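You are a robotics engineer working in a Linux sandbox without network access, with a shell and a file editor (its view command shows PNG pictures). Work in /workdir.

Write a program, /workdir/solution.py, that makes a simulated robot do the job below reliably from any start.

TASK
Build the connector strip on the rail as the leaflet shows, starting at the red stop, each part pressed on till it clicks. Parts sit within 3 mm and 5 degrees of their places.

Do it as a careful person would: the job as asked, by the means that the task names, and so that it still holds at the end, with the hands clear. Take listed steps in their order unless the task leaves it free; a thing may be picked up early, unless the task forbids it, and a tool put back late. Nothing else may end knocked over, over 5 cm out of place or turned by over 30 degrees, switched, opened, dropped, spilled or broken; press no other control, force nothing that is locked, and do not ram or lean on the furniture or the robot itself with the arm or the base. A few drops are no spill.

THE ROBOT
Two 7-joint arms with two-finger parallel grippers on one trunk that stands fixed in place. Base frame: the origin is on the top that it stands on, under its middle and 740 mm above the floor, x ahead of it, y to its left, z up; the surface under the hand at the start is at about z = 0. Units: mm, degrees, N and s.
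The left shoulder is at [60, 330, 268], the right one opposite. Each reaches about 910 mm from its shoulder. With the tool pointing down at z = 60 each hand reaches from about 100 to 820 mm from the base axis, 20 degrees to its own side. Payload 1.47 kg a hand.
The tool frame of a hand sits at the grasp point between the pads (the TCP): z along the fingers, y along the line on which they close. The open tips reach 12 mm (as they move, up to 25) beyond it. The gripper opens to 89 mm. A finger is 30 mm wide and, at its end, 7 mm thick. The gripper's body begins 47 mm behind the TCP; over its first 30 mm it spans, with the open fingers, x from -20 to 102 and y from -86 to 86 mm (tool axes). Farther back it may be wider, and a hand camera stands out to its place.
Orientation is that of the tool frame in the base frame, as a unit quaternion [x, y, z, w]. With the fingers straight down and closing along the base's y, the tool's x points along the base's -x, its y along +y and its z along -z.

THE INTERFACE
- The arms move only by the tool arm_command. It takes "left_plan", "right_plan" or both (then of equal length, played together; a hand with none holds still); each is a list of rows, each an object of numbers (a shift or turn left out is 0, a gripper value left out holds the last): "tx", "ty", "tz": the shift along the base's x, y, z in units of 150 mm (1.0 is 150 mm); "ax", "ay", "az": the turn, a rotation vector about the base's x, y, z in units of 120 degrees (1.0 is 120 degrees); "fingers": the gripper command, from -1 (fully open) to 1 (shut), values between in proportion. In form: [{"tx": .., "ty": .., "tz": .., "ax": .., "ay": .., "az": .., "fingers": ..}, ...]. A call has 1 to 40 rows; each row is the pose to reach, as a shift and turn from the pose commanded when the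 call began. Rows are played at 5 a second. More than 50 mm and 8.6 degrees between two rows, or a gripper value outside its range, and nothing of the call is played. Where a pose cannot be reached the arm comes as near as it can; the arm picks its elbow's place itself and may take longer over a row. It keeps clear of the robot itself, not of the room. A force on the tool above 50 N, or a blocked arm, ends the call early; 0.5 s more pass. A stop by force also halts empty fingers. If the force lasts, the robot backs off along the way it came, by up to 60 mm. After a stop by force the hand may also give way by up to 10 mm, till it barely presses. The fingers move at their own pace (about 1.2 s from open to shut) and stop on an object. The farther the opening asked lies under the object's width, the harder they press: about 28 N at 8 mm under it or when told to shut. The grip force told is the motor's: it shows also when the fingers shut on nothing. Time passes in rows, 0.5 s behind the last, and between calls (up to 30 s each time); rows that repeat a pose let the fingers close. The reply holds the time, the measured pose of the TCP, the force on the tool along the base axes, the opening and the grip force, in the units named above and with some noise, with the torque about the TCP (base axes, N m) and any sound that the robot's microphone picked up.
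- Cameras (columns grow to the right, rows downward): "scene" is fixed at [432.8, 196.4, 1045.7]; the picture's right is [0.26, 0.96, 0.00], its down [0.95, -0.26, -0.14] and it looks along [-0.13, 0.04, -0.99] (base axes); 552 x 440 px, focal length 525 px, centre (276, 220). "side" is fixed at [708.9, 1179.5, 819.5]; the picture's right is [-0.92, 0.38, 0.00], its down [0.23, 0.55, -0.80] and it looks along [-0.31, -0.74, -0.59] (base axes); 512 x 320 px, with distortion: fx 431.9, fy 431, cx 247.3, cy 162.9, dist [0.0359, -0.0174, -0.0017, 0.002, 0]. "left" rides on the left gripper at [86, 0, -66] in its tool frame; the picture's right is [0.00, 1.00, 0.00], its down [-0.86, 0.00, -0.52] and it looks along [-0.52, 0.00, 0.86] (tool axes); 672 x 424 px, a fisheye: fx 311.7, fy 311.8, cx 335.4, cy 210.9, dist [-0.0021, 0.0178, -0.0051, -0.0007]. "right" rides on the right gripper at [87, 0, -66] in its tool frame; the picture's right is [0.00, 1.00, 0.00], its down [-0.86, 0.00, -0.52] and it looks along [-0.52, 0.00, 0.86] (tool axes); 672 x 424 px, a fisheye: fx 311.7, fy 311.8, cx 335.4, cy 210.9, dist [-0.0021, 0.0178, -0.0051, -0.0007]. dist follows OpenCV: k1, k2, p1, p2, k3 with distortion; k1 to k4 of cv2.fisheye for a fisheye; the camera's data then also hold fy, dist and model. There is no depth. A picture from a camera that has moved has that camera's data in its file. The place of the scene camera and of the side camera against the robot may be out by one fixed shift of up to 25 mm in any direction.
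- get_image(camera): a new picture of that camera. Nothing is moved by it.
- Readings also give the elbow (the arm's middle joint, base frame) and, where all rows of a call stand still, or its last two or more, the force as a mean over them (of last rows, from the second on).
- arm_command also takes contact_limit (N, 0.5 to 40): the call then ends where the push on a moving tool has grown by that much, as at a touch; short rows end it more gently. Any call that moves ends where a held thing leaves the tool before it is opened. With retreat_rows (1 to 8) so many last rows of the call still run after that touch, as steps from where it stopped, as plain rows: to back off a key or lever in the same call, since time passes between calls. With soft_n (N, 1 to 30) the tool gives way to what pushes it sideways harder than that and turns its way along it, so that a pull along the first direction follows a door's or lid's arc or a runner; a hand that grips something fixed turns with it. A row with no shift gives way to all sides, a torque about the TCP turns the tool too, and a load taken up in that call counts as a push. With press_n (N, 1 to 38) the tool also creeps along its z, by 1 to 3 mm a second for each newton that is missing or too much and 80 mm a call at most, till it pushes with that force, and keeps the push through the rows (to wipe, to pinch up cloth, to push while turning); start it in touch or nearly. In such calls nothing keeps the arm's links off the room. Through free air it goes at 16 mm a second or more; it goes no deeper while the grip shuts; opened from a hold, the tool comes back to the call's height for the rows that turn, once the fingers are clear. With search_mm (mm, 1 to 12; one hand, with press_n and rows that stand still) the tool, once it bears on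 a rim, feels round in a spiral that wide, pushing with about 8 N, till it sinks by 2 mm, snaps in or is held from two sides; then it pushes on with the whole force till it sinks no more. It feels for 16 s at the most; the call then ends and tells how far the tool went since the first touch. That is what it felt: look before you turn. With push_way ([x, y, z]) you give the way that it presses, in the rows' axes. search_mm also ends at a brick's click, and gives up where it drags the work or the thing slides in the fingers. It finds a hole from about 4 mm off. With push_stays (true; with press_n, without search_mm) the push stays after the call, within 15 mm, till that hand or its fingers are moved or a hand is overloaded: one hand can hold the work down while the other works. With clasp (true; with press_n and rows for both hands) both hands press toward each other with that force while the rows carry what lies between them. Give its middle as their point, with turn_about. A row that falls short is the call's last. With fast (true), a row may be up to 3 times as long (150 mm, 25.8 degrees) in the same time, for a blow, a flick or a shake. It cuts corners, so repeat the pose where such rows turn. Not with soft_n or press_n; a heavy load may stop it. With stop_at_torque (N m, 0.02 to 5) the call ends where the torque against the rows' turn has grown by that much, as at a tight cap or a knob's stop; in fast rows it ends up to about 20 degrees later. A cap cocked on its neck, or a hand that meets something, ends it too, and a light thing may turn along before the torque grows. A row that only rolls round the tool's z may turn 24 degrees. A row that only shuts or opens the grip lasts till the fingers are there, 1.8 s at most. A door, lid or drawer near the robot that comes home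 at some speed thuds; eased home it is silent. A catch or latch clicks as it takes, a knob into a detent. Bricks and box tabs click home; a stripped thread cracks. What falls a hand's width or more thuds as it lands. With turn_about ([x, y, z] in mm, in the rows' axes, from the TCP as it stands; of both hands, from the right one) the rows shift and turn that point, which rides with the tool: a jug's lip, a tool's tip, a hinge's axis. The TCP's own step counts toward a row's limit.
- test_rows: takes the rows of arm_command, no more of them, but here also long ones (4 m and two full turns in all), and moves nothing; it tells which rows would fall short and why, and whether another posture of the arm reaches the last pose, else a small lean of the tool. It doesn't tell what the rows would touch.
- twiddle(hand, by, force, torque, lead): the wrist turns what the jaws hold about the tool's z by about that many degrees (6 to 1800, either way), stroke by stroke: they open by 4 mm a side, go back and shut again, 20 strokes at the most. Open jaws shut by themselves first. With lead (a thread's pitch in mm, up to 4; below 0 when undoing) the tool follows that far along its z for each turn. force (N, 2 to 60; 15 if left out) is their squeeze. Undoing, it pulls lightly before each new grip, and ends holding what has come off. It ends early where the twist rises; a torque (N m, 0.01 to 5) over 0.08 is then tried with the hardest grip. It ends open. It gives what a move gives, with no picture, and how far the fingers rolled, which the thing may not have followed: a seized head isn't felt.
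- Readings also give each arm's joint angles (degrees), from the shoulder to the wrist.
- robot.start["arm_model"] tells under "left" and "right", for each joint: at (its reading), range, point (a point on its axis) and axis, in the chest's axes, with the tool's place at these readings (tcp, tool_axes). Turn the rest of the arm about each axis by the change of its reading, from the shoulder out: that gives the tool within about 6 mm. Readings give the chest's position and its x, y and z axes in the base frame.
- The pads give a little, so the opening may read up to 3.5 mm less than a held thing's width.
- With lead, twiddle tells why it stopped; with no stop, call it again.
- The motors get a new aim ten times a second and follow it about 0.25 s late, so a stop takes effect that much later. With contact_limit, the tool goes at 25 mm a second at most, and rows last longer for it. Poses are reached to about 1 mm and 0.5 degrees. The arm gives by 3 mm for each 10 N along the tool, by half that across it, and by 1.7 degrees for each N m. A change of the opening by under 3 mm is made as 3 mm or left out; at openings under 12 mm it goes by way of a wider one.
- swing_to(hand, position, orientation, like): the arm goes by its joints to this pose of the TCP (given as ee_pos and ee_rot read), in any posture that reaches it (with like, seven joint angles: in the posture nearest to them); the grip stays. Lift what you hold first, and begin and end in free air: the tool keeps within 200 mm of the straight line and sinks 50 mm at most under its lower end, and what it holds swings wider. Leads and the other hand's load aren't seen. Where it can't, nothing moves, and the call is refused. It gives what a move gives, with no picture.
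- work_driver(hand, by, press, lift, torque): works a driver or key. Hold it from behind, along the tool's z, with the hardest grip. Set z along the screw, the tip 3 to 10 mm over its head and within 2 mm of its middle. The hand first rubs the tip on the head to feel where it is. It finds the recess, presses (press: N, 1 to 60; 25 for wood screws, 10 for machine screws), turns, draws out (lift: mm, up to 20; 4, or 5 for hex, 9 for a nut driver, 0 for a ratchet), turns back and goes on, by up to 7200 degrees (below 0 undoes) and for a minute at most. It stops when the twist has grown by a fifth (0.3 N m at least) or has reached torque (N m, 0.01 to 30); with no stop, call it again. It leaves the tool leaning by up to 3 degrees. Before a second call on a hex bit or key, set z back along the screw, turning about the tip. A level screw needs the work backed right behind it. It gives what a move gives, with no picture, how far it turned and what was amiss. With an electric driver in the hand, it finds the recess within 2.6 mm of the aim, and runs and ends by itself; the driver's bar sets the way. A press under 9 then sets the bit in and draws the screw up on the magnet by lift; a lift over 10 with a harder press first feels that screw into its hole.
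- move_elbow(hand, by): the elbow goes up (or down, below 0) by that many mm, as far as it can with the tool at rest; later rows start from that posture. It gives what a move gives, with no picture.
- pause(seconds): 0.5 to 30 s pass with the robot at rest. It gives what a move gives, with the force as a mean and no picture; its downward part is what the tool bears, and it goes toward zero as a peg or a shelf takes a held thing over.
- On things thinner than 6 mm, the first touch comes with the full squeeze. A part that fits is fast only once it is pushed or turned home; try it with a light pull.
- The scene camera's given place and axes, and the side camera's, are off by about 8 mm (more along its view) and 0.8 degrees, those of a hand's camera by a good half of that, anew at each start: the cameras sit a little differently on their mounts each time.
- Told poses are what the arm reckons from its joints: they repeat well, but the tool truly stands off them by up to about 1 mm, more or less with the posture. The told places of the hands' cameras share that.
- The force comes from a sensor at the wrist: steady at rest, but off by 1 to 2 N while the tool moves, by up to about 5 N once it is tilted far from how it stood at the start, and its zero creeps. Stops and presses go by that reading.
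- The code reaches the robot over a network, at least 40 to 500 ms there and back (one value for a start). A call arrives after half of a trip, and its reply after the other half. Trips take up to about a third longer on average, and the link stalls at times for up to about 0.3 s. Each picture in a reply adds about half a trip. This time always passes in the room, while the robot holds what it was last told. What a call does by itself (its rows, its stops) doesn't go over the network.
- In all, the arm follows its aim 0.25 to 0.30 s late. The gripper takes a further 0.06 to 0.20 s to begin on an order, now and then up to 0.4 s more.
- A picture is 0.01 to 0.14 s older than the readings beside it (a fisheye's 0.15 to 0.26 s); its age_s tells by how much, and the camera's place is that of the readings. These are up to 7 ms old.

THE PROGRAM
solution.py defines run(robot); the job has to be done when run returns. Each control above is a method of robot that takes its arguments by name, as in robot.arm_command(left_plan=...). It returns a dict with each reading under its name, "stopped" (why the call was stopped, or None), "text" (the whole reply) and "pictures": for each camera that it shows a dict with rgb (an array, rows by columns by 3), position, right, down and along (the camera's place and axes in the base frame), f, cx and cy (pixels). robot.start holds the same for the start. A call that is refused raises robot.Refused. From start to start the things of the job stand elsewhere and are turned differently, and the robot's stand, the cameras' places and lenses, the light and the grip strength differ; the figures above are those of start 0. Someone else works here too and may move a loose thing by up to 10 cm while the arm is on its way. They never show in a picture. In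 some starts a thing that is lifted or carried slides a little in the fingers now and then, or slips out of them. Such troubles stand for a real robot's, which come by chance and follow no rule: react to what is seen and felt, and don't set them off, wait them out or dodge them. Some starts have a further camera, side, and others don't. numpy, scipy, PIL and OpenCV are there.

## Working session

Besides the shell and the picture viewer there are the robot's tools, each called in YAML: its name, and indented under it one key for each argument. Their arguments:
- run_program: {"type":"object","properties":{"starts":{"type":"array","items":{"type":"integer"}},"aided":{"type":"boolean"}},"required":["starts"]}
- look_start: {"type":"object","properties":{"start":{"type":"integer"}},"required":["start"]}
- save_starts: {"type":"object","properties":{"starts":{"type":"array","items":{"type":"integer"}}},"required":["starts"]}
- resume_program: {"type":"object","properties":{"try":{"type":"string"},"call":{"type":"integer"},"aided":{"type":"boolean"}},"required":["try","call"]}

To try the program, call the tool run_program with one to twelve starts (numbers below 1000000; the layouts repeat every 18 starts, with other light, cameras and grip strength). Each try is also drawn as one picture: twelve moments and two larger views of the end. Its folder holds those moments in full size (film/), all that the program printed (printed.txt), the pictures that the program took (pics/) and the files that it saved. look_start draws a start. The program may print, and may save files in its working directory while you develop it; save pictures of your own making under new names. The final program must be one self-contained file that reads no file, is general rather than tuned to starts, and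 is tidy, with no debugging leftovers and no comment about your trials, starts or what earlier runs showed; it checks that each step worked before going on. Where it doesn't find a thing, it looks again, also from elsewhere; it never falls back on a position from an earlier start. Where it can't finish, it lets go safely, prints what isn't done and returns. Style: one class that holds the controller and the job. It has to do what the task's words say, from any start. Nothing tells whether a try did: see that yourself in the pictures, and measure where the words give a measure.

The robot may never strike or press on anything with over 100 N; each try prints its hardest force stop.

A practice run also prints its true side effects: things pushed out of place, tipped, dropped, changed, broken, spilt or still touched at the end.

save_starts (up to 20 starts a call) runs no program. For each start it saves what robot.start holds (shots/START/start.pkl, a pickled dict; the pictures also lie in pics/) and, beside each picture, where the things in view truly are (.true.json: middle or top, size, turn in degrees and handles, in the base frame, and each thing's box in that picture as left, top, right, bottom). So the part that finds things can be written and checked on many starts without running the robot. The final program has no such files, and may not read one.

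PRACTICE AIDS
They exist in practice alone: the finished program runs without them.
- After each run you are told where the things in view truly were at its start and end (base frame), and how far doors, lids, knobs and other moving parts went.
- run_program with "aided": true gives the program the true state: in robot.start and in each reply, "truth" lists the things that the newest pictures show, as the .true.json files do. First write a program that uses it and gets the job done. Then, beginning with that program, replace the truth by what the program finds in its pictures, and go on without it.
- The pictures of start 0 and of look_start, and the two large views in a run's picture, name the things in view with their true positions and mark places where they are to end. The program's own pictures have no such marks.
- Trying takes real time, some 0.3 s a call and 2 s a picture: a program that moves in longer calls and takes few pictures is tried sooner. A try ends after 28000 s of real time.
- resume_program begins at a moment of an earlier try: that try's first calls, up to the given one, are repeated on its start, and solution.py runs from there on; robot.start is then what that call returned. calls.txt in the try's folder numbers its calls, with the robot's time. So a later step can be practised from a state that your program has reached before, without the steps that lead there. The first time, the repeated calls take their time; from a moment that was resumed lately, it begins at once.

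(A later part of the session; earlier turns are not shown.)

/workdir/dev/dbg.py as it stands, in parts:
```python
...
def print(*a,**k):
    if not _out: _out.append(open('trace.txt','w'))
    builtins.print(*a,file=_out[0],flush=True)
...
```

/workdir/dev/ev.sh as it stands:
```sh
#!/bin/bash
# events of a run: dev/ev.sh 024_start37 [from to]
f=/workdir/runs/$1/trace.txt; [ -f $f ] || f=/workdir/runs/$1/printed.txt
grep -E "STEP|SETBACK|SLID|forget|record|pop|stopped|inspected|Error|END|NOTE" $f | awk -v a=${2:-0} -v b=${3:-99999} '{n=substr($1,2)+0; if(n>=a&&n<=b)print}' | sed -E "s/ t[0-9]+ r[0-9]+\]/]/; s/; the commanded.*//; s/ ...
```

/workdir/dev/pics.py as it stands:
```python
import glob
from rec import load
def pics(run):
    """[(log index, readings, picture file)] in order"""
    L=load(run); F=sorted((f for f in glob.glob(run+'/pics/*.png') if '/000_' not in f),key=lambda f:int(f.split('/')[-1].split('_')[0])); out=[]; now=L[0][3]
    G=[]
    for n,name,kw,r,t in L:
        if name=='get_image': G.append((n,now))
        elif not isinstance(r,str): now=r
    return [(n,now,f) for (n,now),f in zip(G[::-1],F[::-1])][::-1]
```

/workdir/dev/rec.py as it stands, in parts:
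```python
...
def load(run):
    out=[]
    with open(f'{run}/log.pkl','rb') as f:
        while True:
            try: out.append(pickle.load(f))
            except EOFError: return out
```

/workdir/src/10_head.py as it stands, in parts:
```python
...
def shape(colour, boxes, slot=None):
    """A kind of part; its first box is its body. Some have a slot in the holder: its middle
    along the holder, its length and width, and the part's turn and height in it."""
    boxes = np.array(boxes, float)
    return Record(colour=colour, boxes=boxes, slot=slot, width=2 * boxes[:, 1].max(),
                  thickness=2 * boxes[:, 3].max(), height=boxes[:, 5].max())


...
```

```bash
cd /workdir; cat src/50_handle.py
```

```text
    # Handling

    def measure_loose(self, hand, part):
        """Measures a loose part from where the hand is, and returns the view."""
        view = self.sight(hand)
        pose, support = fit_resting([self.screened(view, part)], part.kind, part.pose)
        if support < 0.5:
            self.forget(part)
            self.notice(view)
            raise Setback("the part is not where it was")
        part.pose = pose
        return view

    def fit_held(self, hand, view, pose):
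        """Fits the held part to a view as it can sink and turn between the pads."""
        tool = self.pose(hand)
        pose, support = fit([view], self.held.kind, tool @ pose, (0.5, 0.3, 4, 0.5, 5, 0.5), tool, 4)
        return np.linalg.inv(tool) @ pose, support

    def measure_held(self, hand, view):
        """Follows a part that hangs plumb by how it shows between the fingers; true if it has slid."""
        held, best = self.held, (0.0, None)
        spots = corners(SHAPES[held.kind].boxes[0])[0]
        before = project(view, carry(self.pose(hand) @ held.seen, spots))
        for drop in (0, 4, 8, 12):
            seen, support = self.fit_held(hand, view, shift(0, 0, drop) @ held.seen)
            slide = seen @ np.linalg.inv(held.seen)
            if (np.abs(project(view, carry(self.pose(hand) @ seen, spots)) - before).max() < 4
                    or (carry(seen, spots) - carry(held.seen, spots))[:, 2].mean() < -0.5):
                support, slide = support + 0.12, None
            best = max(best, (support, slide), key=lambda result: result[0])
        support, slide = best
        if slide is None or support < max(0.5, 0.75 * held.support):
            return False
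        held.seen, held.pose = slide @ held.seen, slide @ held.pose
        return True

    def is_clear(self, station, goal, things):
        """Whether the open hand keeps off some things on its way down to a pose."""
        poses = np.array([shift(station.away * share) @ goal for share in (0, 0.1, 0.25, 0.5, 1)])
        return not len(things) or self.hand_room(poses, station.grip.width + GAPE, things).min() > 0

    def pick(self, part, station):
        """Takes up a loose part with the station's grip; false if there is no way to it."""
        hand, grip = station.hand, station.grip
        self.use(hand)
        self.set_fingers(hand, grip.width + GAPE)
        if not self.travel(hand, station.joints):
            return False
        part.pose = station.place
        self.notice(self.measure_loose(hand, part), part)
        if not self.is_clear(station, part.pose @ grip.tool, self.others(part)):
            raise Setback("something lies in the way of the fingers")
        self.move(hand, shift(0.5 * station.away) @ part.pose @ grip.tool)
        self.measure_loose(hand, part)
        goal = part.pose @ grip.tool
        self.settle(hand, shift(0.5 * station.away) @ goal, 0.7)
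        if not self.move(hand, goal, 5, rest=1, contact_limit=6):
            part.inspected = False
            raise Setback("the fingers touched something on their way down")
        self.settle(hand, goal, 0.6)
        self.set_fingers(hand, 0)
        self.forget(part)
        if not -4.5 < self.opening(hand) - grip.width < 2:
            self.set_fingers(hand, max(grip.width, self.opening(hand)) + GAPE)
            raise Setback("the fingers missed the part")
        tool = self.pose(hand)
        pose = shift((goal[:3, 3] - tool[:3, 3]) @ tool[:3, :3] * (1, 0, 1)) @ np.linalg.inv(grip.tool)
        self.held = Record(kind=part.kind, width=grip.width, pose=pose, seen=None)
        if min(pose[2, 2], tool[2, 2], key=abs) < -0.995:
            self.held.seen, self.held.support = self.fit_held(hand, self.sight(hand), pose)
        self.drive(hand, station.away, step=12)
        return True

    def let_go(self, hand, aside=np.zeros(3)):
        """Opens the fingers and lifts them clear, after a step aside if one is given."""
        width, self.held = self.held.width, None
        self.set_fingers(hand, width + GAPE)
        if aside.any():
            self.drive(hand, aside + UP * 2, step=2, rest=1)
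        self.drive(hand, UP * HOVER, step=15)

    def tips(self, hand):
        """The pose of the held part."""
        return self.pose(hand) @ self.held.pose

    def holding_at(self, place):
        """The tool pose that has the held part at a pose."""
        return place @ np.linalg.inv(self.held.pose)

    def deliveries(self, hand, places, spare):
        """Stations for bringing the part, as it now lies in the fingers, to these poses."""
        grip = Record(tool=np.linalg.inv(self.held.pose), width=self.held.width, cost=0.0)
        return self.holds(hand, places, [grip], None, spare)

    def deliver(self, station):
        """Carries the held part over its next place and makes sure that it can go down there;
        returns the station at which the arm then is."""
        hand, place, spare = station.hand, station.place, station.spare
        stations, places = [station], [place, place @ turn("z", 180)][:1 + (place[2, 2] > 0.99)]
        for _ in range(5):
            station = self.visit(stations)
            view = station and self.sight(hand)
            if view is None or self.held.seen is not None and self.measure_held(hand, view):
                stations = self.deliveries(hand, places, spare)
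                continue
            self.notice(view)
            others, outer = self.others(None), carry(place, EDGES[self.held.kind][0])
            if not self.is_clear(station, self.holding_at(station.place), others) or (
                    len(others) and distance(outer, others).min() < 0):
                raise Setback("something lies at the part's next place")
            return station
        raise Setback("there is no way to the part's next place")

    def set_down(self, hand, place):
        """Lowers the held part till it, or a finger, touches the bench."""
        self.move(hand, shift(UP * 25) @ self.holding_at(place), 20)
        free = self.force(hand)[2]
        if not self.move(hand, shift(UP * 4) @ self.holding_at(place), 5, rest=1, contact_limit=6):
            if self.tips(hand)[2, 3] > place[2, 3] + 20:
                raise Setback("the part touched something on its way down")
        for by in (3.5, 1.2, 1.2, 1.2, 1.2, 2, 2, 2):
            self.drive(hand, -UP * by, step=2, rest=1)
            if self.force(hand)[2] > free + 1.2:
                break

    def put(self, station):
        """Sets the held part down on the bench or lets it drop into the holder."""
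        hand, place = station.hand, station.place
        if station.spare:
            self.enter_slot(hand, place, station.spare)
        else:
            self.set_down(hand, place)
        self.loose.append(loose_part(self.held.kind, place))
        self.let_go(hand)

    def enter_slot(self, hand, place, spare):
        """Lowers the held part's pins into their slots, feeling round for them if need be;
        returns the force that reads while it hangs free."""
        self.move(hand, shift(UP * 24) @ self.holding_at(place), 15)
        self.sight(hand)
        rings = [(0, 0)] + [(radius, angle) for radius, count in ((1.2, 6), (2.3, 10))
                            for angle in np.linspace(0, 360, count, endpoint=False)]
        for radius, angle in rings:
            aim = self.holding_at(place @ turn("z", angle) @ shift(radius) @ turn("z", -angle))
            self.settle(hand, shift(UP * 14.5) @ aim, 0.3)
            free = self.force(hand)
            for _ in range(3):
                height = self.tips(hand)[2, 3] - place[2, 3]
                self.drive(hand, -UP * min(height - spare, 4.5 if height > 13 else 2.5), step=1.5, rest=1)
                if self.force(hand)[2] > free[2] + 4:
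                    break
            if self.tips(hand)[2, 3] < place[2, 3] + 9:
                return free
            self.drive(hand, UP * 5, step=3)
        raise Setback("the pins did not find their slots")

    def enter_rail(self, hand, place):
        """Lowers the held part beside its neighbour till its feet straddle the rail, and
        slides it up to the neighbour; returns the force that reads while it hangs free."""
        along, across = self.rail[:3, 0], self.rail[:3, 1]
        self.settle(hand, shift(UP * 63 + along * 3.5) @ self.holding_at(place), 0.8)
        if not self.drive(hand, UP * -51, step=5, contact_limit=7):
            raise Setback("the part touched something on its way down")
        aside = 0.0
        for _ in range(6):
            self.settle(hand, shift(UP * 10 + along * 3 + across * aside) @ self.holding_at(place), 0.3)
            self.act("pause", seconds=0.5)
            free = self.force(hand)
            self.drive(hand, UP * -7.5, step=1.5, rest=2)
            if self.tips(hand)[2, 3] < place[2, 3] + 4.3:
                break
            force, torque = self.force(hand) - free, np.array(self.now[hand + "_torque"]) * 1000
            lever = self.pose(hand)[2, 3] - self.tips(hand)[2, 3]
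            aside += 1.1 * np.sign(torque @ along - lever * (force @ across))
            self.drive(hand, UP * 7.5, step=3)
        else:
            raise Setback("the feet did not go over the rail")
        for by in (1.8, 1, 1, 1, 1, 1):
            self.drive(hand, -along * by, step=1, rest=1)
            if (self.force(hand) - free) @ along > 1.2:
                break
        return free + 1.5 * along

    def press(self, hand, free):
        """Presses down by steps, giving way to the side, till a click is heard; then eases off."""
        floor = self.pose(hand)[2, 3] - 12
        for _ in range(14):
            force = self.force(hand) - free
            if self.clicked or force[2] > HARDEST_PRESS - 2 or self.pose(hand)[2, 3] < floor:
                break
            rise = min(9.0, HARDEST_PRESS - force[2])
            if not self.drive(hand, np.r_[force[:2], -rise] / STIFFNESS, step=1, rest=2):
                break
        for _ in range(3):
            load = self.force(hand)[2] - free[2]
            if load < 3:
                break
            self.drive(hand, UP * load / STIFFNESS[2], step=4, rest=2)

    def press_on_top(self, step):
        """Presses with the tips of the shut fingers on what stands in a step's seat; true if it clicks."""
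        kind = STEPS[step][0]
        tools = [grip.tool for grip in seating_grips(kind)]
        for tool in tools:
            tool[2, 3] = SHAPES[kind].height + tip_reach(0) + 7
        self.clicked = False
        for hand in sorted(HANDS, key=lambda hand: hand != self.working):
            stations = self.stations(hand, self.seat(step) @ tools, UP * HOVER, 0.0, self.obstacles(hand))
            if not stations:
                continue
            self.use(hand)
            self.set_fingers(hand, 0)
            station = self.visit(stations)
            if station is None:
                continue
            goal = self.seat(step) @ tools[station.index]
            self.settle(hand, shift(UP * 40) @ goal, 0.6)
            if self.move(hand, goal, 5, rest=2, contact_limit=6):
                self.press(hand, self.force(hand))
            self.drive(hand, UP * HOVER, step=15)
            break
        return self.clicked

    def fasten(self, station):
        """Presses the held part home and lets go of it."""
        hand, place, kind = station.hand, self.seat(self.done), self.held.kind
        place = max((place, place @ turn("z", 180)), key=lambda pose: pose[:3, 0] @ station.place[:3, 0])
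        plugged, self.clicked = place[2, 3] > RAIL[5], False
        try:
            for _ in range(1 if plugged else 2):
                if not self.clicked:
                    self.press(hand, self.enter_slot(hand, place, 5) if plugged else self.enter_rail(hand, place))
            self.let_go(hand, 3 * self.rail[:3, 0])
            if not (self.clicked or self.press_on_top(self.done)):
                self.loose.append(loose_part(kind, shift(UP) @ place, 0.5, 200.0))
                raise Setback("the part did not click")
        finally:
            self.done += self.clicked

    # Recovery

    def back_off(self, hand):
        """Lifts the hand out from between things, by the way that has the most room."""
        pose, opening, things = self.pose(hand), self.opening(hand), self.obstacles(hand, at_once=True)
        if pose[2, 3] > 150 and self.hand_room(pose, opening, things) > 20:
            return
        ways = HOVER * np.array([UP, 0.3 * UP - 0.75 * pose[:3, 2], -pose[:3, 2]])
        rooms = [min(10.0, self.hand_room(np.array([shift(way * share) @ pose for share in (0.3, 0.6, 1)]),
                                          opening, things).min()) for way in ways]
        self.drive(hand, ways[np.argmax(rooms)], step=10, contact_limit=20)

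    def set_aside(self, hand):
        """Lets go of the held part just over a clear spot of the bench: upright if it hangs so
        and can stand, else turned so that it comes to lie flat."""
        held, rests = self.held, []
        balls = self.hand_balls(held.width + GAPE, held)
        for heading, tilt in [(0, 0), *itertools.product(range(0, 360, 45), (15, 30, 45, 58))]:
            tool = turn("z", heading) @ turn("x", 180 - tilt) @ turn("z", -heading)
            part = tool @ held.pose
            lowest = (carry(tool, balls[:, :3])[:, 2] - balls[:, 3]).min()
            rest = shift(-part[0, 3], -part[1, 3], 1 - lowest) @ part
            stands = rest[2, 2] > 0.998 and SHAPES[held.kind].slot is None
            fall = carry(rest, corners(SHAPES[held.kind].boxes))[..., 2].min()
            rests.append((6 * (1 - max(abs(rest[2, 1]), stands)) + fall / 4 + tilt / 30, rest))
        spot = self.tips(hand)[:3, 3]
        for _, rest in sorted(rests, key=lambda pair: pair[0])[:12]:
            places = [place.pose for place in self.free_places(None, rest, spot, 80)]
            stations = self.deliveries(hand, places, 0.0)
            for station in stations:
                station.cost += np.linalg.norm(station.place[:2, 3] - spot[:2]) / 150
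            station = self.visit(stations)
            if station is not None:
                self.set_down(hand, station.place)
                return self.let_go(hand)
        raise Setback("there is no way to put the part down")

    def rescue(self, part):
        """Takes a part in any way that it can be had and lays it on a clear spot; false if
        there is none."""
        picks = self.picks(part, handling_grips(part.kind) + rescue_grips(part.kind, part.pose))
        picks.sort(key=lambda pick: pick.cost + self.hand_cost(pick.hand, self.working))
        if not any(self.pick(part, pick) for pick in picks[:5]):
            return False
        self.recover()
        return True

    def press_again(self):
        """Presses on the parts, the last one first, till those that came off have clicked again."""
        for step in reversed(range(self.done)):
            self.popped -= self.popped and self.press_on_top(step)
        self.popped = 0

    def free_hand(self):
        """Gets the working hand clear and empty."""
        hand = self.working
        self.back_off(hand)
        if self.held is not None:
            self.set_aside(hand)
        self.set_fingers(hand, FULL_OPENING)

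    def recover(self):
        """Frees the hand, and looks for the parts that are not accounted for."""
        self.free_hand()
        spot = self.pose(self.working)[:3, 3] * (1, 1, 0)
        if self.wanted():
            self.survey(spot, [loose_part(kind, nest, 0.0, 200.0) for kind, nest in self.nests()
                               if np.linalg.norm(nest[:2, 3] - spot[:2]) < 70])

    # The job

    def carry_out(self, part, options):
        """Does the best of the planned transfers that the arm has a way to; false if there is none."""
        for option in options[:5]:
            if self.pick(part, option.pick):
                self.remember(option.put.target)
                finish = self.put if option.put.target.then else self.fasten
                finish(self.deliver(option.put))
                return True
        return False

    def step_of(self, kind):
        """The last step that takes a part of this kind."""
        return max(step for step, (other, _, _) in enumerate(STEPS) if other == kind)

    def shut_in(self, part):
        """Whether the strip will have grown so near a part that it cannot be taken any more."""
        step, done = self.step_of(part.kind), self.done
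        if step <= done or distance(middle_of(part), self.strip(done, step)) > 130:
            return False
        self.done = step
        options = self.plan(part, step)
        self.done = done
        return not options

    def advance(self):
        """Brings a part one transfer nearer to its seat: one that the strip would shut in,
        else one for the next step."""
        for part in [part for part in self.loose if self.is_unsure(part)]:
            self.inspect(part, [part.kind])
            self.survey(middle_of(part) * (1, 1, 0))
        for part in self.loose:
            if not part.vetted:
                part.vetted = True
                if self.shut_in(part) and (self.carry_out(part, self.plan(part, self.step_of(part.kind)))
                                           or self.rescue(part)):
                    return
        kind, seat = STEPS[self.done][0], self.seat(self.done)
        parts = sorted((part for part in self.loose if part.kind == kind), key=lambda part: (
            part.reach > 150, np.linalg.norm(middle_of(part) - seat[:3, 3])))
        if not parts:
            raise Setback(f"no {kind} was found")
        for part in parts:
            if (np.abs(carry(np.linalg.inv(seat), part.pose[:3, 3])) < (2.5, 2.5, 5)).all() and part.pose[2, 2] > 0.99:
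                if self.press_on_top(self.done):
                    self.done += 1
                    return self.forget(part)
        if any(self.carry_out(part, self.plan(part, self.done)) for part in parts):
            return
        in_the_way = [other for other in self.loose if other.kind != kind and any(
            np.linalg.norm(middle_of(other) - middle_of(part)) < 75 for part in parts)]
        if not any(self.rescue(part) for part in parts + in_the_way):
            parts[0].inspected, parts[0].mark = False, 0.5
            raise Setback(f"the {kind} cannot be reached")

    def prepare(self):
        """Finds the fixtures and the parts."""
        if self.leaflet is None:
            self.find_rail()
        middle = carry(self.rail, (80, 40, 0))
        hand = max(HANDS, key=lambda hand: len(self.viewpoints(hand, middle, (240,), (0, 25))))
        self.use(hand)
        views = self.find_holder(hand)
        self.loose.append(loose_part("partition plate", self.slot("partition plate")))
        for view in views:
            self.notice(view)
        self.survey(self.rail[:3, 3])

    def doubts(self):
        """The steps whose parts do not show in their places from above."""
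        view, found = self.look_over(carry(self.rail, (0, 0, 50)), (230,), (0,)), []
        for step in range(self.done) if view else ():
            form = SHAPES[STEPS[step][0]]
            half = form.boxes[form.boxes[:, 5].argmax(), 1] - 1
            points = carry(self.seat(step), patch(-half, half, -1, 1, form.height + 0.5, 1))
            labels = labels_at(view, points[~blocked(view.pose[:3, 3], points, self.strip(), 0.4)])
            if np.isin(labels, own_colours(STEPS[step][0]) + [HIDDEN]).sum() < 0.25 * len(labels) - 3:
                found.append(step)
        return found

    def finish(self):
        """Leaves the hands empty and clear, and tells what is not done."""
        missing = list(range(self.done, len(STEPS)))
        chores = [self.free_hand, lambda: missing.extend(self.doubts()), lambda: self.park(self.working)]
        for chore in chores if self.working else ():
            try:
                chore()
            except (Setback, self.robot.Refused) as trouble:
                print(f"while finishing: {trouble}")
        for step in sorted(missing):
            print(f"not done: step {step + 1}, the {STEPS[step][0]}")
        if not missing:
            print("the strip is built: every part has clicked home")

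    def build(self):
        """Does the steps in their order; after a setback it frees the hand and looks anew."""
        attempts, troubled = 0, False
        while (self.done < len(STEPS) or self.popped) and attempts < PATIENCE:
            step = self.done
            try:
                if self.holder is None:
                    self.prepare()
                elif troubled:
                    self.recover()
                troubled = False
                self.press_again() if self.popped else self.advance()
            except (Setback, self.robot.Refused) as trouble:
                self.report(trouble)
                troubled = True
            if self.done > step:
                attempts, self.shunned = 0, {hand: [] for hand in HANDS}
            attempts += 1
        self.finish()

    def report(self, trouble):
        print(f"step {self.done + 1}: {trouble}")


def run(robot):
    StripBuilder(robot).build()
```

```bash
cd /workdir; dev/ev.sh 026_start72 | head -90; tail -3 runs/026_start72/trace.txt
```

```text
[41] NOTE inspect red bridge [333 184 4] mark 0.88
[53] inspected fit000 red bridge [332.7 183.5 4.1] up [ 0 1 -0.05] mark 0.87 err [-1.3 0.5 0.1]
[54] record red bridge [333 183 4] mark 0.87 reach 150
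[54] NOTE inspect end clamp [381 136 6] mark 0.75
[67] inspected fit001 end clamp [384.4 136.4 5.1] up [-0 -1 -0.01] mark 0.80 err [-1.6 0.4 -0.9]
[68] record end clamp [384 136 6] mark 0.80 reach 150
[68] NOTE inspect blue bridge [307 -2 4] mark 0.74
[81] inspected fit002 blue bridge [308.3 -1.8 4.1] up [ 0.04 1 -0.02] mark 0.89 err [-1.7 1.2 0.1]
[82] record blue bridge [308 -2 4] mark 0.89 reach 150
[82] STEP 0 end clamp stand left 60>30 [384 136 6] [309 -83 0]
[131] STEP 0 end clamp seat right 0>0 [309 -83 22] [325 260 19]
[150] NOTE drop over the place end clamp [325 260 94]
[151] SETBACK slipped on purpose
[156] record end clamp [402 107 6] mark 0.88 reach 324
[156] STEP 0 end clamp stand right 60>30 [402 107 6] [408 146 0]
[175] STEP 0 end clamp seat right 0>0 [408 146 22] [323 261 19]
[214] STEP 1 phase lay right 15>15 [414 328 7] [430 122 8]
[233] STEP 1 phase stand right 60>30 [407 134 8] [384 110 0]
[252] STEP 1 phase seat right 0>0 [384 110 26] [314 252 19]
[293] STEP 2 phase lay right 15>15 [122 248 8] [459 147 8]
[315] STEP 2 phase stand right 60>30 [434 144 8] [387 122 0]
[335] NOTE inspect end clamp [545 443 6] mark 0.73
[348] inspected fit024 end clamp [546.7 442.3 5.2] up [ 0 1 -0] mark 0.80 err [-0.3 -0.7 -0.8]
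[349] record end clamp [547 442 6] mark 0.80 reach 150
[349] STEP 2 phase seat right 0>0 [387 122 26] [304 239 19]
[391] STEP 3 phase lay right 30>30 [313 421 8] [538 292 8]
[409] STEP 3 phase stand right 60>30 [518 276 8] [387 122 0]
[428] STEP 3 phase seat right 0>0 [387 122 26] [292 230 19]
[445] NOTE drop over the place phase [292 230 94]
[446] SETBACK slipped on purpose
[450] NOTE inspect marker tag [202 179 5] mark 0.42
[464] inspected fit035 phase [254.2 168.7 37.4] up [ 0.82 0.52 -0.23] mark 0.20 err [ 13.2 -11.3 2.4]
[465] NOTE inspect phase [292 230 46] mark 0.00
[478] inspected fit037 phase [232.5 169.6 35.4] up [-0.55 -0.81 0.2 ] mark 0.21 err [ -8.5 -10.4 0.4]
[479] NOTE inspect marker tag [125 -47 5] mark 0.34
[499] NOTE inspect marker tag [245 147 15] mark 0.38
[512] inspected fit038 phase [246.7 184.2 39.6] up [-0.08 -0.6 0.79] mark 0.22 err [5.7 4.2 4.6]
[517] NOTE inspect marker tag [207 209 15] mark 0.27
[530] inspected fit039 phase [230.8 176 37 ] up [-0.72 -0.21 -0.66] mark 0.18 err [-10.2 -4 2 ]
[545] NOTE inspect phase [159 -54 8] mark 0.53
[579] NOTE inspect phase [773 516 8] mark 0.09
[595] inspected fit040 phase [786.1 526.5 -5 ] up [-0.59 0.23 0.78] mark 0.29 err [239.1 83.5 -11 ]
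[602] NOTE inspect marker tag [-41 291 5] mark 0.33
[629] NOTE inspect marker tag [-269 81 5] mark 0.18
[643] inspected fit041 phase [-281.4 78.8 6.7] up [-0.9 -0.31 0.32] mark 0.31 err [-350.4 -30.2 -1.3]
[670] NOTE inspect phase [214 -15 27] mark 0.53
[702] NOTE inspect phase [721 598 8] mark 0.26
[715] inspected fit042 phase [716.1 597.6 -19.6] up [-0.96 -0.11 0.26] mark 0.31 err [169.1 154.6 -25.6]
[734] NOTE inspect marker tag [226 247 5] mark 0.61
[763] NOTE inspect marker tag [653 657 6] mark 0.16
[777] inspected fit043 phase [669.5 652.5 -10.2] up [-0.01 -0.58 -0.82] mark 0.32 err [188.5 137.5 -18.2]
[803] NOTE inspect phase [512 798 27] mark 0.43
[816] inspected fit044 phase [530.6 782.4 -15.1] up [-0.1 0.14 -0.98] mark 0.40 err [ 49.6 267.4 -23.1]
[825] NOTE inspect marker tag [142 8 6] mark 0.17
[845] NOTE inspect phase [597 696 8] mark 0.10
[859] inspected fit045 phase [610.5 703.4 -11.2] up [0.8 0.23 0.55] mark 0.31 err [129.5 188.4 -19.2]
[864] NOTE inspect phase [824 481 25] mark 0.15
[877] inspected fit046 phase [826.8 486.5 -8.4] up [0.73 0.18 0.65] mark 0.34 err [279.8 43.5 -14.4]
[892] NOTE inspect phase [875 432 8] mark 0.08
[906] inspected fit047 phase [887 430.8 -8.9] up [-0.4 0.47 -0.79] mark 0.26 err [340 -12.2 -14.9]
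[925] SETBACK no phase was found
[930] NOTE inspect phase [211 -24 26] mark 0.43
[948] NOTE inspect marker tag [212 206 15] mark 0.48
[966] inspected fit048 phase [248.1 180 43.9] up [-0.37 0.73 0.57] mark 0.22 err [ 7.1 -0 8.9]
[974] NOTE inspect phase [200 4 8] mark 0.47
[989] NOTE inspect marker tag [194 45 5] mark 0.28
[1022] NOTE inspect phase [225 5 26] mark 0.55
[1040] NOTE inspect marker tag [257 162 15] mark 0.55
[1056] inspected fit049 phase [237.1 174 40.6] up [ 0.57 -0.75 -0.33] mark 0.21 err [-3.9 -6 5.6]
[1074] NOTE inspect phase [683 624 7] mark 0.10
[1087] inspected fit050 phase [675.6 638.1 -9.2] up [ 0.36 0.18 -0.92] mark 0.29 err [194.6 123.1 -17.2]
[1088] NOTE inspect marker tag [498 811 15] mark 0.41
[1100] inspected fit051 phase [517.6 797.7 -3.5] up [ 0.43 -0.55 -0.72] mark 0.32 err [ 36.6 282.7 -11.5]
[1109] record blue bridge [310 -5 4] mark 0.86 reach 326
[1139] NOTE inspect marker tag [-285 69 5] mark 0.22
[1151] inspected fit052 phase [-287.5 75.8 0.1] up [-0.98 0.18 -0 ] mark 0.29 err [-356.5 -33.2 -7.9]
[1163] NOTE inspect marker tag [188 161 6] mark 0.53
[1190] NOTE inspect marker tag [-252 103 5] mark 0.24
[1203] inspected fit053 phase [-264.4 94.8 -13.1] up [-0.83 -0.23 0.5 ] mark 0.27 err [-333.4 -14.2 -21.1]
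[1207] NOTE inspect marker tag [-184 170 5] mark 0.25
[1239] NOTE inspect phase [852 453 7] mark 0.09
[1253] inspected fit054 phase [855 458.6 -7.8] up [ 0.74 -0.2 0.64] mark 0.33 err [308 15.6 -13.8]
[1257] NOTE inspect marker tag [908 397 6] mark 0.17
[1268] inspected fit055 phase [910 402.5 -4.5] up [ 0.43 0.22 -0.87] mark 0.34 err [363 -40.5 -10.5]
[1275] NOTE inspect phase [753 543 7] mark 0.09
[1288] inspected fit056 phase [764.3 549.1 -5.6] up [-0.84 -0.27 0.46] mark 0.37 err [217.3 106.1 -11.6]
[1292] NOTE inspect phase [631 671 7] mark 0.09
[1305] inspected fit057 phase [641.8 666.8 -5.3] up [0.48 0.32 0.82] mark 0.26 err [160.8 151.8 -13.3]
[1306] NOTE inspect end clamp [548 444 6] mark 0.73
[1318] inspected fit058 end clamp [546.7 442 5.1] up [0 1 0.01] mark 0.80 err [-0.3 -1 -0.9]
KeyboardInterrupt

[2585 t5047 r4805] END 3
```

```bash
cd /workdir; cat dev/pv.py dev/rv.py tmp/d2.py dev/rec.py; ls runs/026_start72 | head -30; du -sh runs; df -h /workdir | tail -1
```

```text
"""python dev/pv.py RUN scale crop(x0,y0,x1,y1|-) calls... : the pictures taken at or before these printed call numbers"""
import sys; sys.path[:0]=['/workdir/dev']
from rv import *
from mont import mont
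run=rundir(sys.argv[1] if '_' in sys.argv[1] else int(sys.argv[1])); P=pics(run)
from rec import load
base=int(os.environ.get('BASE',0)) if (os:=__import__('os')) else 0
F=[[p for p in P if p[0]+base<=int(c)][-1][2] for c in sys.argv[4:]]
crop=None if sys.argv[3]=='-' else tuple(map(int,sys.argv[3].split(',')))
s=float(sys.argv[2]); w=(crop[2]-crop[0] if crop else 672)*s
mont(F,'/workdir/tmp/a.png',min(len(F),int(1500//w)),s,crop=crop)
"""rebuild a view of a run: b,v=review(run,call)"""
import sys; sys.path[:0]=['/workdir/dev']
from sim import *
from pics import pics
import glob,re
def rundir(r): return glob.glob('/workdir/runs/%03d_*'%r)[0] if isinstance(r,int) else '/workdir/runs/'+r
def state(r,call):
    run=rundir(r); S=sorted(glob.glob(run+'/state_*.pkl'),key=lambda f:int(re.findall(r'(\d+)\.pkl',f)[0]))
    f=([f for f in S if int(re.findall(r'(\d+)\.pkl',f)[0])<=call] or S[:1])[-1]
    b=StripBuilder(Fake(0)); b.__dict__.update(pickle.load(open(f,'rb'))); return b
def review(r,call,b=None):
    run=rundir(r); b=b or state(r,call)
    from rec import load
    base=0
    n,now,f=[p for p in pics(run) if p[0]+base<=call][-1]
    b.now=now; h=f.split('_')[-1][:-4]
    if h in b.rail_by_hand: b.rail=b.rail_by_hand[h]; b.working=h
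    return b,b.picture(h,loadpic(f))
PAL=np.array([(90,120,20),(200,200,200),(255,80,0),(0,200,60),(0,255,255),(0,140,255),(60,110,180),(0,0,255),(0,0,0),(255,0,255)],np.uint8)
def bgr(v): return np.clip(v.rgb,0,255).astype(np.uint8)[:,:,::-1].copy()
def draw(im,v,kind,pose,c=(255,0,255)):
    cs,_=cv2.findContours(silhouette(v,kind,pose).astype(np.uint8),cv2.RETR_LIST,cv2.CHAIN_APPROX_NONE); cv2.drawContours(im,cs,-1,c,1)
import sys; sys.path[:0]=['/workdir/dev']
from rv import *
from rec import load
def at(run,call):
    b=state(run,call); L=load('runs/'+run); b.now=[r for n,_,_,r,_ in L if n<=call and not isinstance(r,str) and 'left_ee_pos' in r][-1]
    for k,v in vars(StripBuilder(Fake(0))).items():
        if k not in vars(b): setattr(b,k,v)
    return b
import pickle,time
class Rec:
    """logs every call and reply (without pixels) to log.pkl"""
    def __init__(s,robot):
        s._r=robot; s.Refused=robot.Refused; s.start=robot.start; s._f=open('log.pkl','wb'); s._n=0; s._put('start',{},robot.start)
    def _put(s,name,kw,r):
        if isinstance(r,dict):
            r=dict(r); r['pictures']={c:{k:v for k,v in p.items() if k!='rgb'} for c,p in r.get('pictures',{}).items()}
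        pickle.dump((s._n,name,kw,r,time.time()),s._f); s._f.flush()
    def __getattr__(s,name):
        def call(**kw):
            s._n+=1
            try: r=getattr(s._r,name)(**kw)
            except s.Refused as e:
                s._put(name,kw,str(e)); raise
            s._put(name,kw,r); return r
        return call
def load(run):
    out=[]
    with open(f'{run}/log.pkl','rb') as f:
        while True:
            try: out.append(pickle.load(f))
            except EOFError: return out
calls.txt
film
film.png
fit000.jpg
fit001.jpg
fit002.jpg
fit003.jpg
fit004.jpg
fit005.jpg
fit006.jpg
fit007.jpg
fit008.jpg
fit009.jpg
fit010.jpg
fit011.jpg
fit012.jpg
fit013.jpg
fit014.jpg
fit015.jpg
fit016.jpg
fit017.jpg
fit018.jpg
fit019.jpg
fit020.jpg
fit021.jpg
fit022.jpg
fit023.jpg
fit024.jpg
fit025.jpg
fit026.jpg
4.0G	runs
/dev/vda        252G  5.5G   76G   7% /
```

```bash
cd /workdir; python dev/mont.py 2>/dev/null; cat dev/mont.py; python - <<'E'
import cv2,numpy as np
ims=[cv2.imread('/workdir/runs/026_start72/fit%03d.jpg'%n) for n in (35,37,38,39)]
cv2.imwrite('/workdir/tmp/a.png',np.vstack([cv2.copyMakeBorder(i,0,0,0,1200-i.shape[1],0) for i in ims]))
E
```

```text
import cv2,numpy as np,sys
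def mont(files,out,cols=2,scale=1.0,rot=False,crop=None):
    ims=[]
    for f in files:
        im=cv2.imread(f) if isinstance(f,str) else f
        if crop: im=im[crop[1]:crop[3],crop[0]:crop[2]]
        if rot: im=im[::-1,::-1].copy()
        im=cv2.resize(im,None,fx=scale,fy=scale,interpolation=cv2.INTER_CUBIC if scale>1 else cv2.INTER_AREA)
        if isinstance(f,str): cv2.putText(im,f.split('/')[-1][:-4],(3,14),0,.5,(0,255,255),1)
        ims.append(im)
    H=max(i.shape[0] for i in ims);W=max(i.shape[1] for i in ims)
    ims=[cv2.copyMakeBorder(i,0,H-i.shape[0],0,W-i.shape[1],0) for i in ims]
    while len(ims)%cols: ims.append(np.zeros_like(ims[0]))
    cv2.imwrite(out,np.vstack([np.hstack(ims[i:i+cols]) for i in range(0,len(ims),cols)]))
```

View /workdir/tmp/a.png

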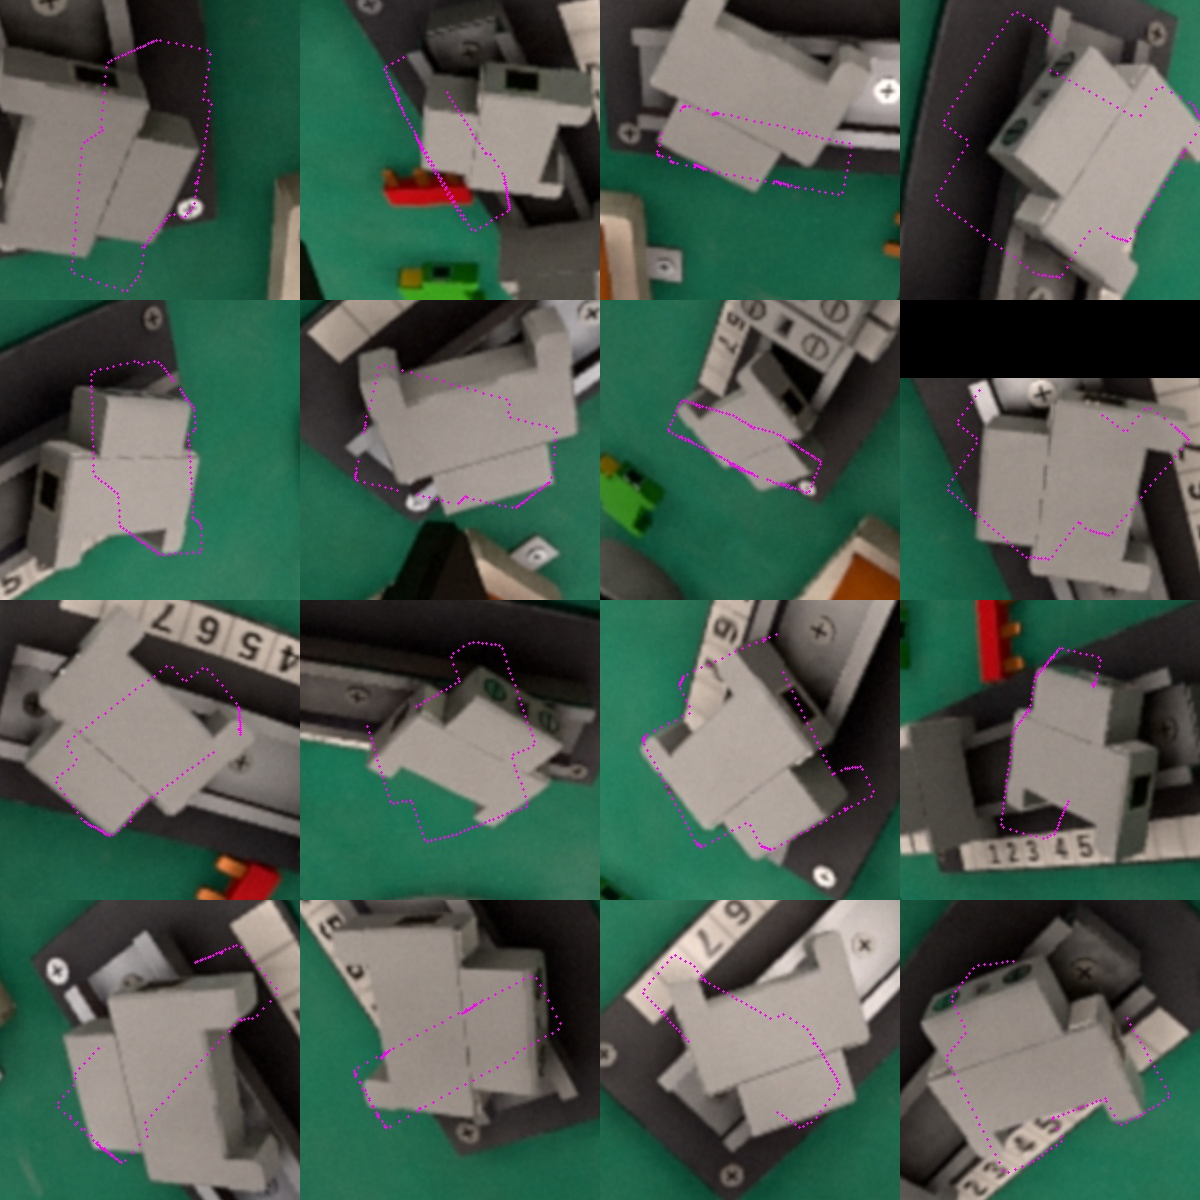

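```bash
cd /workdir; cat > tmp/slips.py <<'E'
import sys,glob,re; sys.path[:0]=['/workdir/dev']
from rec import load
import numpy as np
tot=0
for run in sorted(glob.glob('runs/0[12]*')):
    try: L=load(run)
    except Exception as e: continue
    n=0; held=None; out=[]
    for i,(k,name,kw,r,_) in enumerate(L):
        if isinstance(r,str) or 'left_opening' not in r: continue
        for h in('left','right'):
            plan=kw.get(h+'_plan')
            if plan and 'fingers' in plan[-1]:
                if plan[-1]['fingers']>0.99 and r[h+'_opening']>4: held=dict(h=h,w=r[h+'_opening'],t=r['time_s'],p=np.array(r[h+'_ee_pos']),k=k,lift=None); n+=1
                elif held and held['h']==h: held=None
        if held and k>held['k']:
            h=held['h']; p=np.array(r[h+'_ee_pos'])
            if held['lift'] is None and p[2]>held['p'][2]+10: held['lift']=prev; held['kl']=k
            if r[h+'_opening']<held['w']-5:
                out.append('%d:%s+%d t%.1f-%.1f d%.0f'%(k,name[:3],k-held.get('kl',k),prev-(held['lift'] or prev),r['time_s']-(held['lift'] or prev),np.linalg.norm((p-held['p'])[:2]))); held=None
        prev=r['time_s']
    print(run[5:],'lifts',n,' | '.join(out))
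E
python tmp/slips.py
```

```text
010_start1 lifts 0 
011_start1 lifts 0 
012_start1 lifts 0 
013_start1 lifts 0 
014_start0 lifts 3 
015_start0 lifts 1 
016_start0 lifts 0 
017_start0 lifts 5 167:pau+5 t8.3-9.6 d22
018_start0 lifts 8 17:arm+0 t0.0-3.0 d0 | 202:arm+0 t0.0-2.4 d1 | 219:arm+0 t0.0-2.3 d0
019_start0 lifts 22 316:arm+1 t2.9-3.5 d1
020_start0 lifts 30 
021_start0 lifts 25 141:arm+0 t0.0-1.8 d0 | 207:arm+0 t0.0-1.5 d1
022_start20 lifts 0 
022_start21 lifts 0 
022_start22 lifts 0 
022_start23 lifts 0 
022_start24 lifts 0 
022_start25 lifts 0 
022_start26 lifts 0 
022_start27 lifts 0 
022_start28 lifts 0 
022_start29 lifts 0 
022_start30 lifts 0 
022_start31 lifts 0 
023_start24 lifts 20 713:swi+1 t3.1-4.9 d53
023_start38 lifts 27 515:arm+0 t0.0-1.9 d0 | 697:pau+1 t2.5-3.6 d0 | 714:arm+0 t0.0-2.0 d0 | 741:arm+0 t0.0-2.1 d1
024_start37 lifts 21 
024_start39 lifts 2 
024_start40 lifts 30 376:arm+0 t0.0-2.1 d0
024_start41 lifts 1 
024_start45 lifts 26 141:arm+0 t0.0-1.4 d0 | 205:swi+1 t2.3-3.8 d176
024_start46 lifts 18 488:arm+26 t39.0-40.6 d240
025_start43 lifts 32 
025_start47 lifts 22 222:arm+4 t5.8-8.2 d11 | 596:arm+0 t0.0-3.2 d0 | 640:swi+1 t3.2-5.8 d145
025_start48 lifts 18 348:arm+0 t0.0-1.7 d0 | 519:swi+1 t2.7-4.1 d72
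025_start54 lifts 31 
025_start56 lifts 49 538:swi+2 t5.2-7.2 d49 | 718:arm+5 t6.9-9.1 d295 | 1221:arm+0 t0.0-1.6 d0
025_start59 lifts 28 
026_start44 lifts 19 
026_start50 lifts 15 
026_start55 lifts 44 
026_start60 lifts 16 
026_start63 lifts 40 158:arm+0 t0.0-2.0 d1 | 985:arm+0 t0.0-2.5 d0
026_start72 lifts 13 
```

```bash
cd /workdir; for s in 60 50 44; do echo == $s; dev/ev.sh 026_start$s | grep -nE "drop|SETBACK|STEP|rescue|END" | head -60 | tail -32 | cut -c1-110; tail -1 runs/026_start$s/trace.txt; done
```

```text
== 60
4:[55] STEP 0 end clamp stand right 60>30 [107 138 6] [217 254 0]
5:[76] SETBACK there is no way to the part's next place
7:[102] STEP 0 end clamp stand right 30>60 [-11 179 6] [129 75 0]
8:[120] SETBACK there is no way to the part's next place
10:[141] STEP 0 end clamp stand right 60>30 [ 75 115 6] [155 98 0]
11:[162] STEP 0 end clamp seat right 0>0 [155 98 22] [196 -36 19]
12:[178] NOTE drop over the place end clamp [196 -36 94]
13:[179] SETBACK slipped on purpose
35:[831] STEP 0 end clamp lay right 18>15 [268 -73 12] [395 49 6]
36:[856] STEP 0 end clamp stand right 60>30 [392 70 6] [217 254 0]
44:[926] STEP 0 end clamp seat right 0>0 [217 254 22] [196 -36 19]
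45:[983] STEP 1 phase stand left 60>30 [263 129 8] [310 86 0]
46:[1002] NOTE drop over the place phase [310 86 75]
47:[1003] SETBACK slipped on purpose
49:[1008] STEP 1 phase stand right 30>60 [291 72 7] [155 98 0]
50:[1035] STEP 1 phase seat right 0>0 [155 98 26] [196 -50 19]
51:[1072] STEP 2 phase lay left 15>15 [ 101 -226 8] [338 119 8]
52:[1098] STEP 2 phase stand left 60>30 [332 95 8] [409 117 0]
53:[1119] STEP 2 phase seat left 0>0 [409 117 26] [195 -66 19]
54:[1154] STEP 3 phase stand right 30>60 [346 202 8] [217 254 0]
55:[1182] STEP 3 phase seat right 0>0 [217 254 26] [196 -81 19]
56:[1217] STEP 4 partition plate seat left 0>0 [ 294 -213 34] [196 -91 19]
57:[1236] NOTE drop after the lift partition plate [ 293 -215 78]
58:[1237] SETBACK slipped on purpose
60:[1242] STEP 4 partition plate lay right 60>30 [ 217 -216 28] [351 43 2]
61:[1259] SETBACK the fingers touched something on their way down
62:[1261] STEP 4 partition plate lay right 60>30 [ 218 -217 28] [340 124 2]
63:[1273] SETBACK the fingers touched something on their way down
64:[1275] STEP 4 partition plate lay right 60>30 [ 218 -217 28] [340 124 2]
65:[1287] SETBACK the fingers touched something on their way down
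67:[1287] END 4
[1287 t2455 r2501] END 4
== 50
10:[94] STEP 0 marker tag lay right 21>15 [ 241 -174 9] [247 110 5]
11:[104] SETBACK the fingers missed the part
22:[151] NOTE rescue marker tag [ 240 -173 10] up [ 0 0.96 -0.28]
23:[161] NOTE drop after the lift marker tag [ 225 -173 89]
24:[162] SETBACK slipped on purpose
29:[181] STEP 0 end clamp lay right 0>0 [ 374 -274 6] [398 -87 6]
30:[202] STEP 0 end clamp stand right 60>30 [389 -67 6] [370 -74 0]
34:[237] STEP 0 end clamp seat right 0>0 [370 -74 22] [196 -37 19]
35:[280] STEP 1 phase stand right 30>60 [ 288 -109 8] [370 -74 0]
39:[312] STEP 1 phase seat right 0>0 [370 -74 26] [196 -51 19]
43:[365] STEP 2 phase stand right 30>60 [381 53 8] [242 169 0]
45:[376] SETBACK the part is not where it was
47:[382] STEP 2 phase stand right 30>60 [411 132 8] [370 -74 0]
51:[419] STEP 2 phase seat right 0>0 [370 -74 26] [196 -66 19]
52:[453] STEP 3 phase lay right 0>0 [266 255 8] [400 -90 8]
53:[472] STEP 3 phase stand right 60>30 [389 -67 8] [312 81 0]
57:[506] STEP 3 phase seat right 0>0 [312 81 26] [196 -81 19]
58:[541] STEP 4 partition plate seat right 0>0 [ 293 -215 34] [196 -91 19]
59:[554] NOTE drop after the lift partition plate [ 294 -217 78]
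60:[555] SETBACK slipped on purpose
64:[573] STEP 4 partition plate lay left 1>30 [ 203 -213 17] [415 51 2]
65:[619] SETBACK the left hand's camera could not be checked on the rail's screws
66:[621] STEP 4 partition plate lay left 1>30 [ 203 -213 17] [387 8 2]
67:[673] NOTE drop after the lift partition plate [ 202 -188 107]
68:[674] SETBACK slipped on purpose
72:[821] STEP 4 partition plate stand right 57>45 [ 195 -222 9] [ 293 -215 3]
73:[838] SETBACK the fingers touched something on their way down
77:[857] STEP 4 partition plate stand right 57>45 [ 195 -222 8] [ 293 -215 3]
78:[873] SETBACK the fingers touched something on their way down
82:[891] STEP 4 partition plate stand right 57>45 [ 195 -222 8] [ 293 -215 3]
83:[907] SETBACK the fingers touched something on their way down
85:[907] END 4
[907 t1622 r1715] END 4
== 44
8:[76] STEP 0 end clamp lay left 15>15 [351 163 6] [457 3 6]
9:[96] STEP 0 end clamp stand right 60>30 [463 -19 6] [381 134 0]
10:[152] STEP 0 end clamp seat right 0>0 [381 134 22] [195 264 19]
11:[191] STEP 1 phase lay right 15>15 [270 254 8] [456 6 8]
12:[210] STEP 1 phase stand right 60>30 [463 -19 8] [381 134 0]
13:[232] STEP 1 phase seat right 0>0 [381 134 26] [195 250 19]
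17:[290] STEP 2 phase lay right 15>15 [291 369 8] [456 6 8]
18:[313] STEP 2 phase stand right 60>30 [463 -19 8] [324 200 0]
19:[334] STEP 2 phase seat right 0>0 [324 200 26] [195 235 19]
20:[350] NOTE drop over the place phase [194 235 94]
21:[351] SETBACK slipped on purpose
123:[1523] STEP 2 phase lay right 0>0 [371 278 8] [456 6 8]
182:[2290] STEP 2 phase stand right 60>30 [463 -19 8] [324 200 0]
183:[2315] STEP 2 phase seat right 0>0 [324 200 26] [195 235 19]
184:[2334] SETBACK the part touched something on its way down
284:[3569] STEP 2 phase seat right 0>0 [294 201 25] [196 234 19]
285:[3594] SETBACK the part touched something on its way down
509:[6093] STEP 2 phase seat right 0>0 [299 194 26] [196 234 19]
510:[6117] NOTE drop over the place phase [195 234 93]
511:[6118] SETBACK slipped on purpose
728:[8551] STEP 2 phase lay right 30>30 [199 365 8] [240 415 8]
795:[9380] STEP 2 phase stand right 60>30 [250 391 8] [324 200 0]
860:[10117] STEP 2 phase seat right 0>0 [324 200 26] [196 234 19]
861:[10142] SETBACK the part touched something on its way down
972:[11479] STEP 2 phase seat right 0>0 [313 242 26] [196 234 19]
973:[11507] SETBACK the part touched something on its way down
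1096:[12904] STEP 2 phase seat right 0>0 [295 278 26] [196 234 19]
1097:[12930] SETBACK the part touched something on its way down
1099:[12930] END 2
[12930 t21766 r21302] END 2
```

```bash
cd /workdir; grep -nE "^\[12(3[6-9]|[4-8][0-9])|fit0" runs/026_start60/trace.txt | tail -22 | cut -c1-200; python dev/pv.py 026_start60 0.75 - 1241 1248 1252 1264; cp tmp/a.png tmp/a1.png; python dev/pv.py 026_start50 0.75 - 826 830 856 862; python - <<'E'
import cv2,numpy as np
a=cv2.imread('/workdir/tmp/a1.png');b=cv2.imread('/workdir/tmp/a.png'); cv2.imwrite('/workdir/tmp/a.png',np.vstack([a,b]))
E
```

```text
170:[1259 t2418 r2475] SETBACK the fingers touched something on their way down
171:[1261 t2423 r2479] STEP 4 partition plate lay right 60>30 [ 218. -217.   28.] [340. 124.   2.]
172:   fit046 err [ 0.   1.1 -1.8] was [ 0.   0.9 -1.7] fit_resting partition plate d [ 0.   0.2 -0.2] rv [-0.2 -0.   0. ] sup 0.86
173:[1266 t2430 r2483] arm_command ["right hand out of reach, approached as far as the arm can: row 1 (row 1: the arm would meet the robot's body; "]
174:   fit047 err [ 0.   0.9 -1.6] was [ 0.   1.1 -1.8] fit_resting partition plate d [ 0.  -0.2  0.3] rv [0.2 0.  0. ] sup 0.87
175:[1269 t2432 r2486] arm_command ["right hand out of reach, approached as far as the arm can: row 1 (row 1: the arm would meet the robot's body; "]
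176:[1270 t2433 r2487] arm_command ["right hand out of reach, approached as far as the arm can: row 1 (row 1: the arm would meet the robot's body; "]
177:[1271 t2434 r2487] arm_command ["right hand out of reach, approached as far as the arm can: row 1 (row 1: the arm would meet the robot's body; "]
178:[1272 t2435 r2488] arm_command ["right hand out of reach, approached as far as the arm can: row 1 (row 1: the arm would meet the robot's body; "]
179:[1273 t2436 r2488] arm_command ["right hand out of reach, approached as far as the arm can: row 1 (row 1: the arm would meet the robot's body; "]
180:[1273 t2436 r2488] SETBACK the fingers touched something on their way down
181:[1275 t2442 r2492] STEP 4 partition plate lay right 60>30 [ 218. -217.   28.] [340. 124.   2.]
182:   fit048 err [ 0.   1.  -1.6] was [ 0.   0.9 -1.6] fit_resting partition plate d [0.  0.1 0. ] rv [-0.1 -0.   0. ] sup 0.83
183:[1280 t2448 r2496] arm_command ["right hand out of reach, approached as far as the arm can: row 1 (row 1: the arm would meet the robot's body; "]
184:   fit049 err [ 0.   0.9 -1.7] was [ 0.   1.  -1.6] fit_resting partition plate d [ 0.  -0.2 -0.1] rv [-0.  0.  0.] sup 0.86
185:[1283 t2451 r2498] arm_command ["right hand out of reach, approached as far as the arm can: row 1 (row 1: the arm would meet the robot's body; "]
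186:[1284 t2452 r2499] arm_command ["right hand out of reach, approached as far as the arm can: row 1 (row 1: the arm would meet the robot's body; "]
187:[1285 t2453 r2500] arm_command ["right hand out of reach, approached as far as the arm can: row 1 (row 1: the arm would meet the robot's body; "]
188:[1286 t2454 r2500] arm_command ["right hand out of reach, approached as far as the arm can: row 1 (row 1: the arm would meet the robot's body; "]
189:[1287 t2455 r2501] arm_command ["right hand out of reach, approached as far as the arm can: row 1 (row 1: the arm would meet the robot's body; "]
190:[1287 t2455 r2501] SETBACK the fingers touched something on their way down
224:[1287 t2455 r2501] END 4
```

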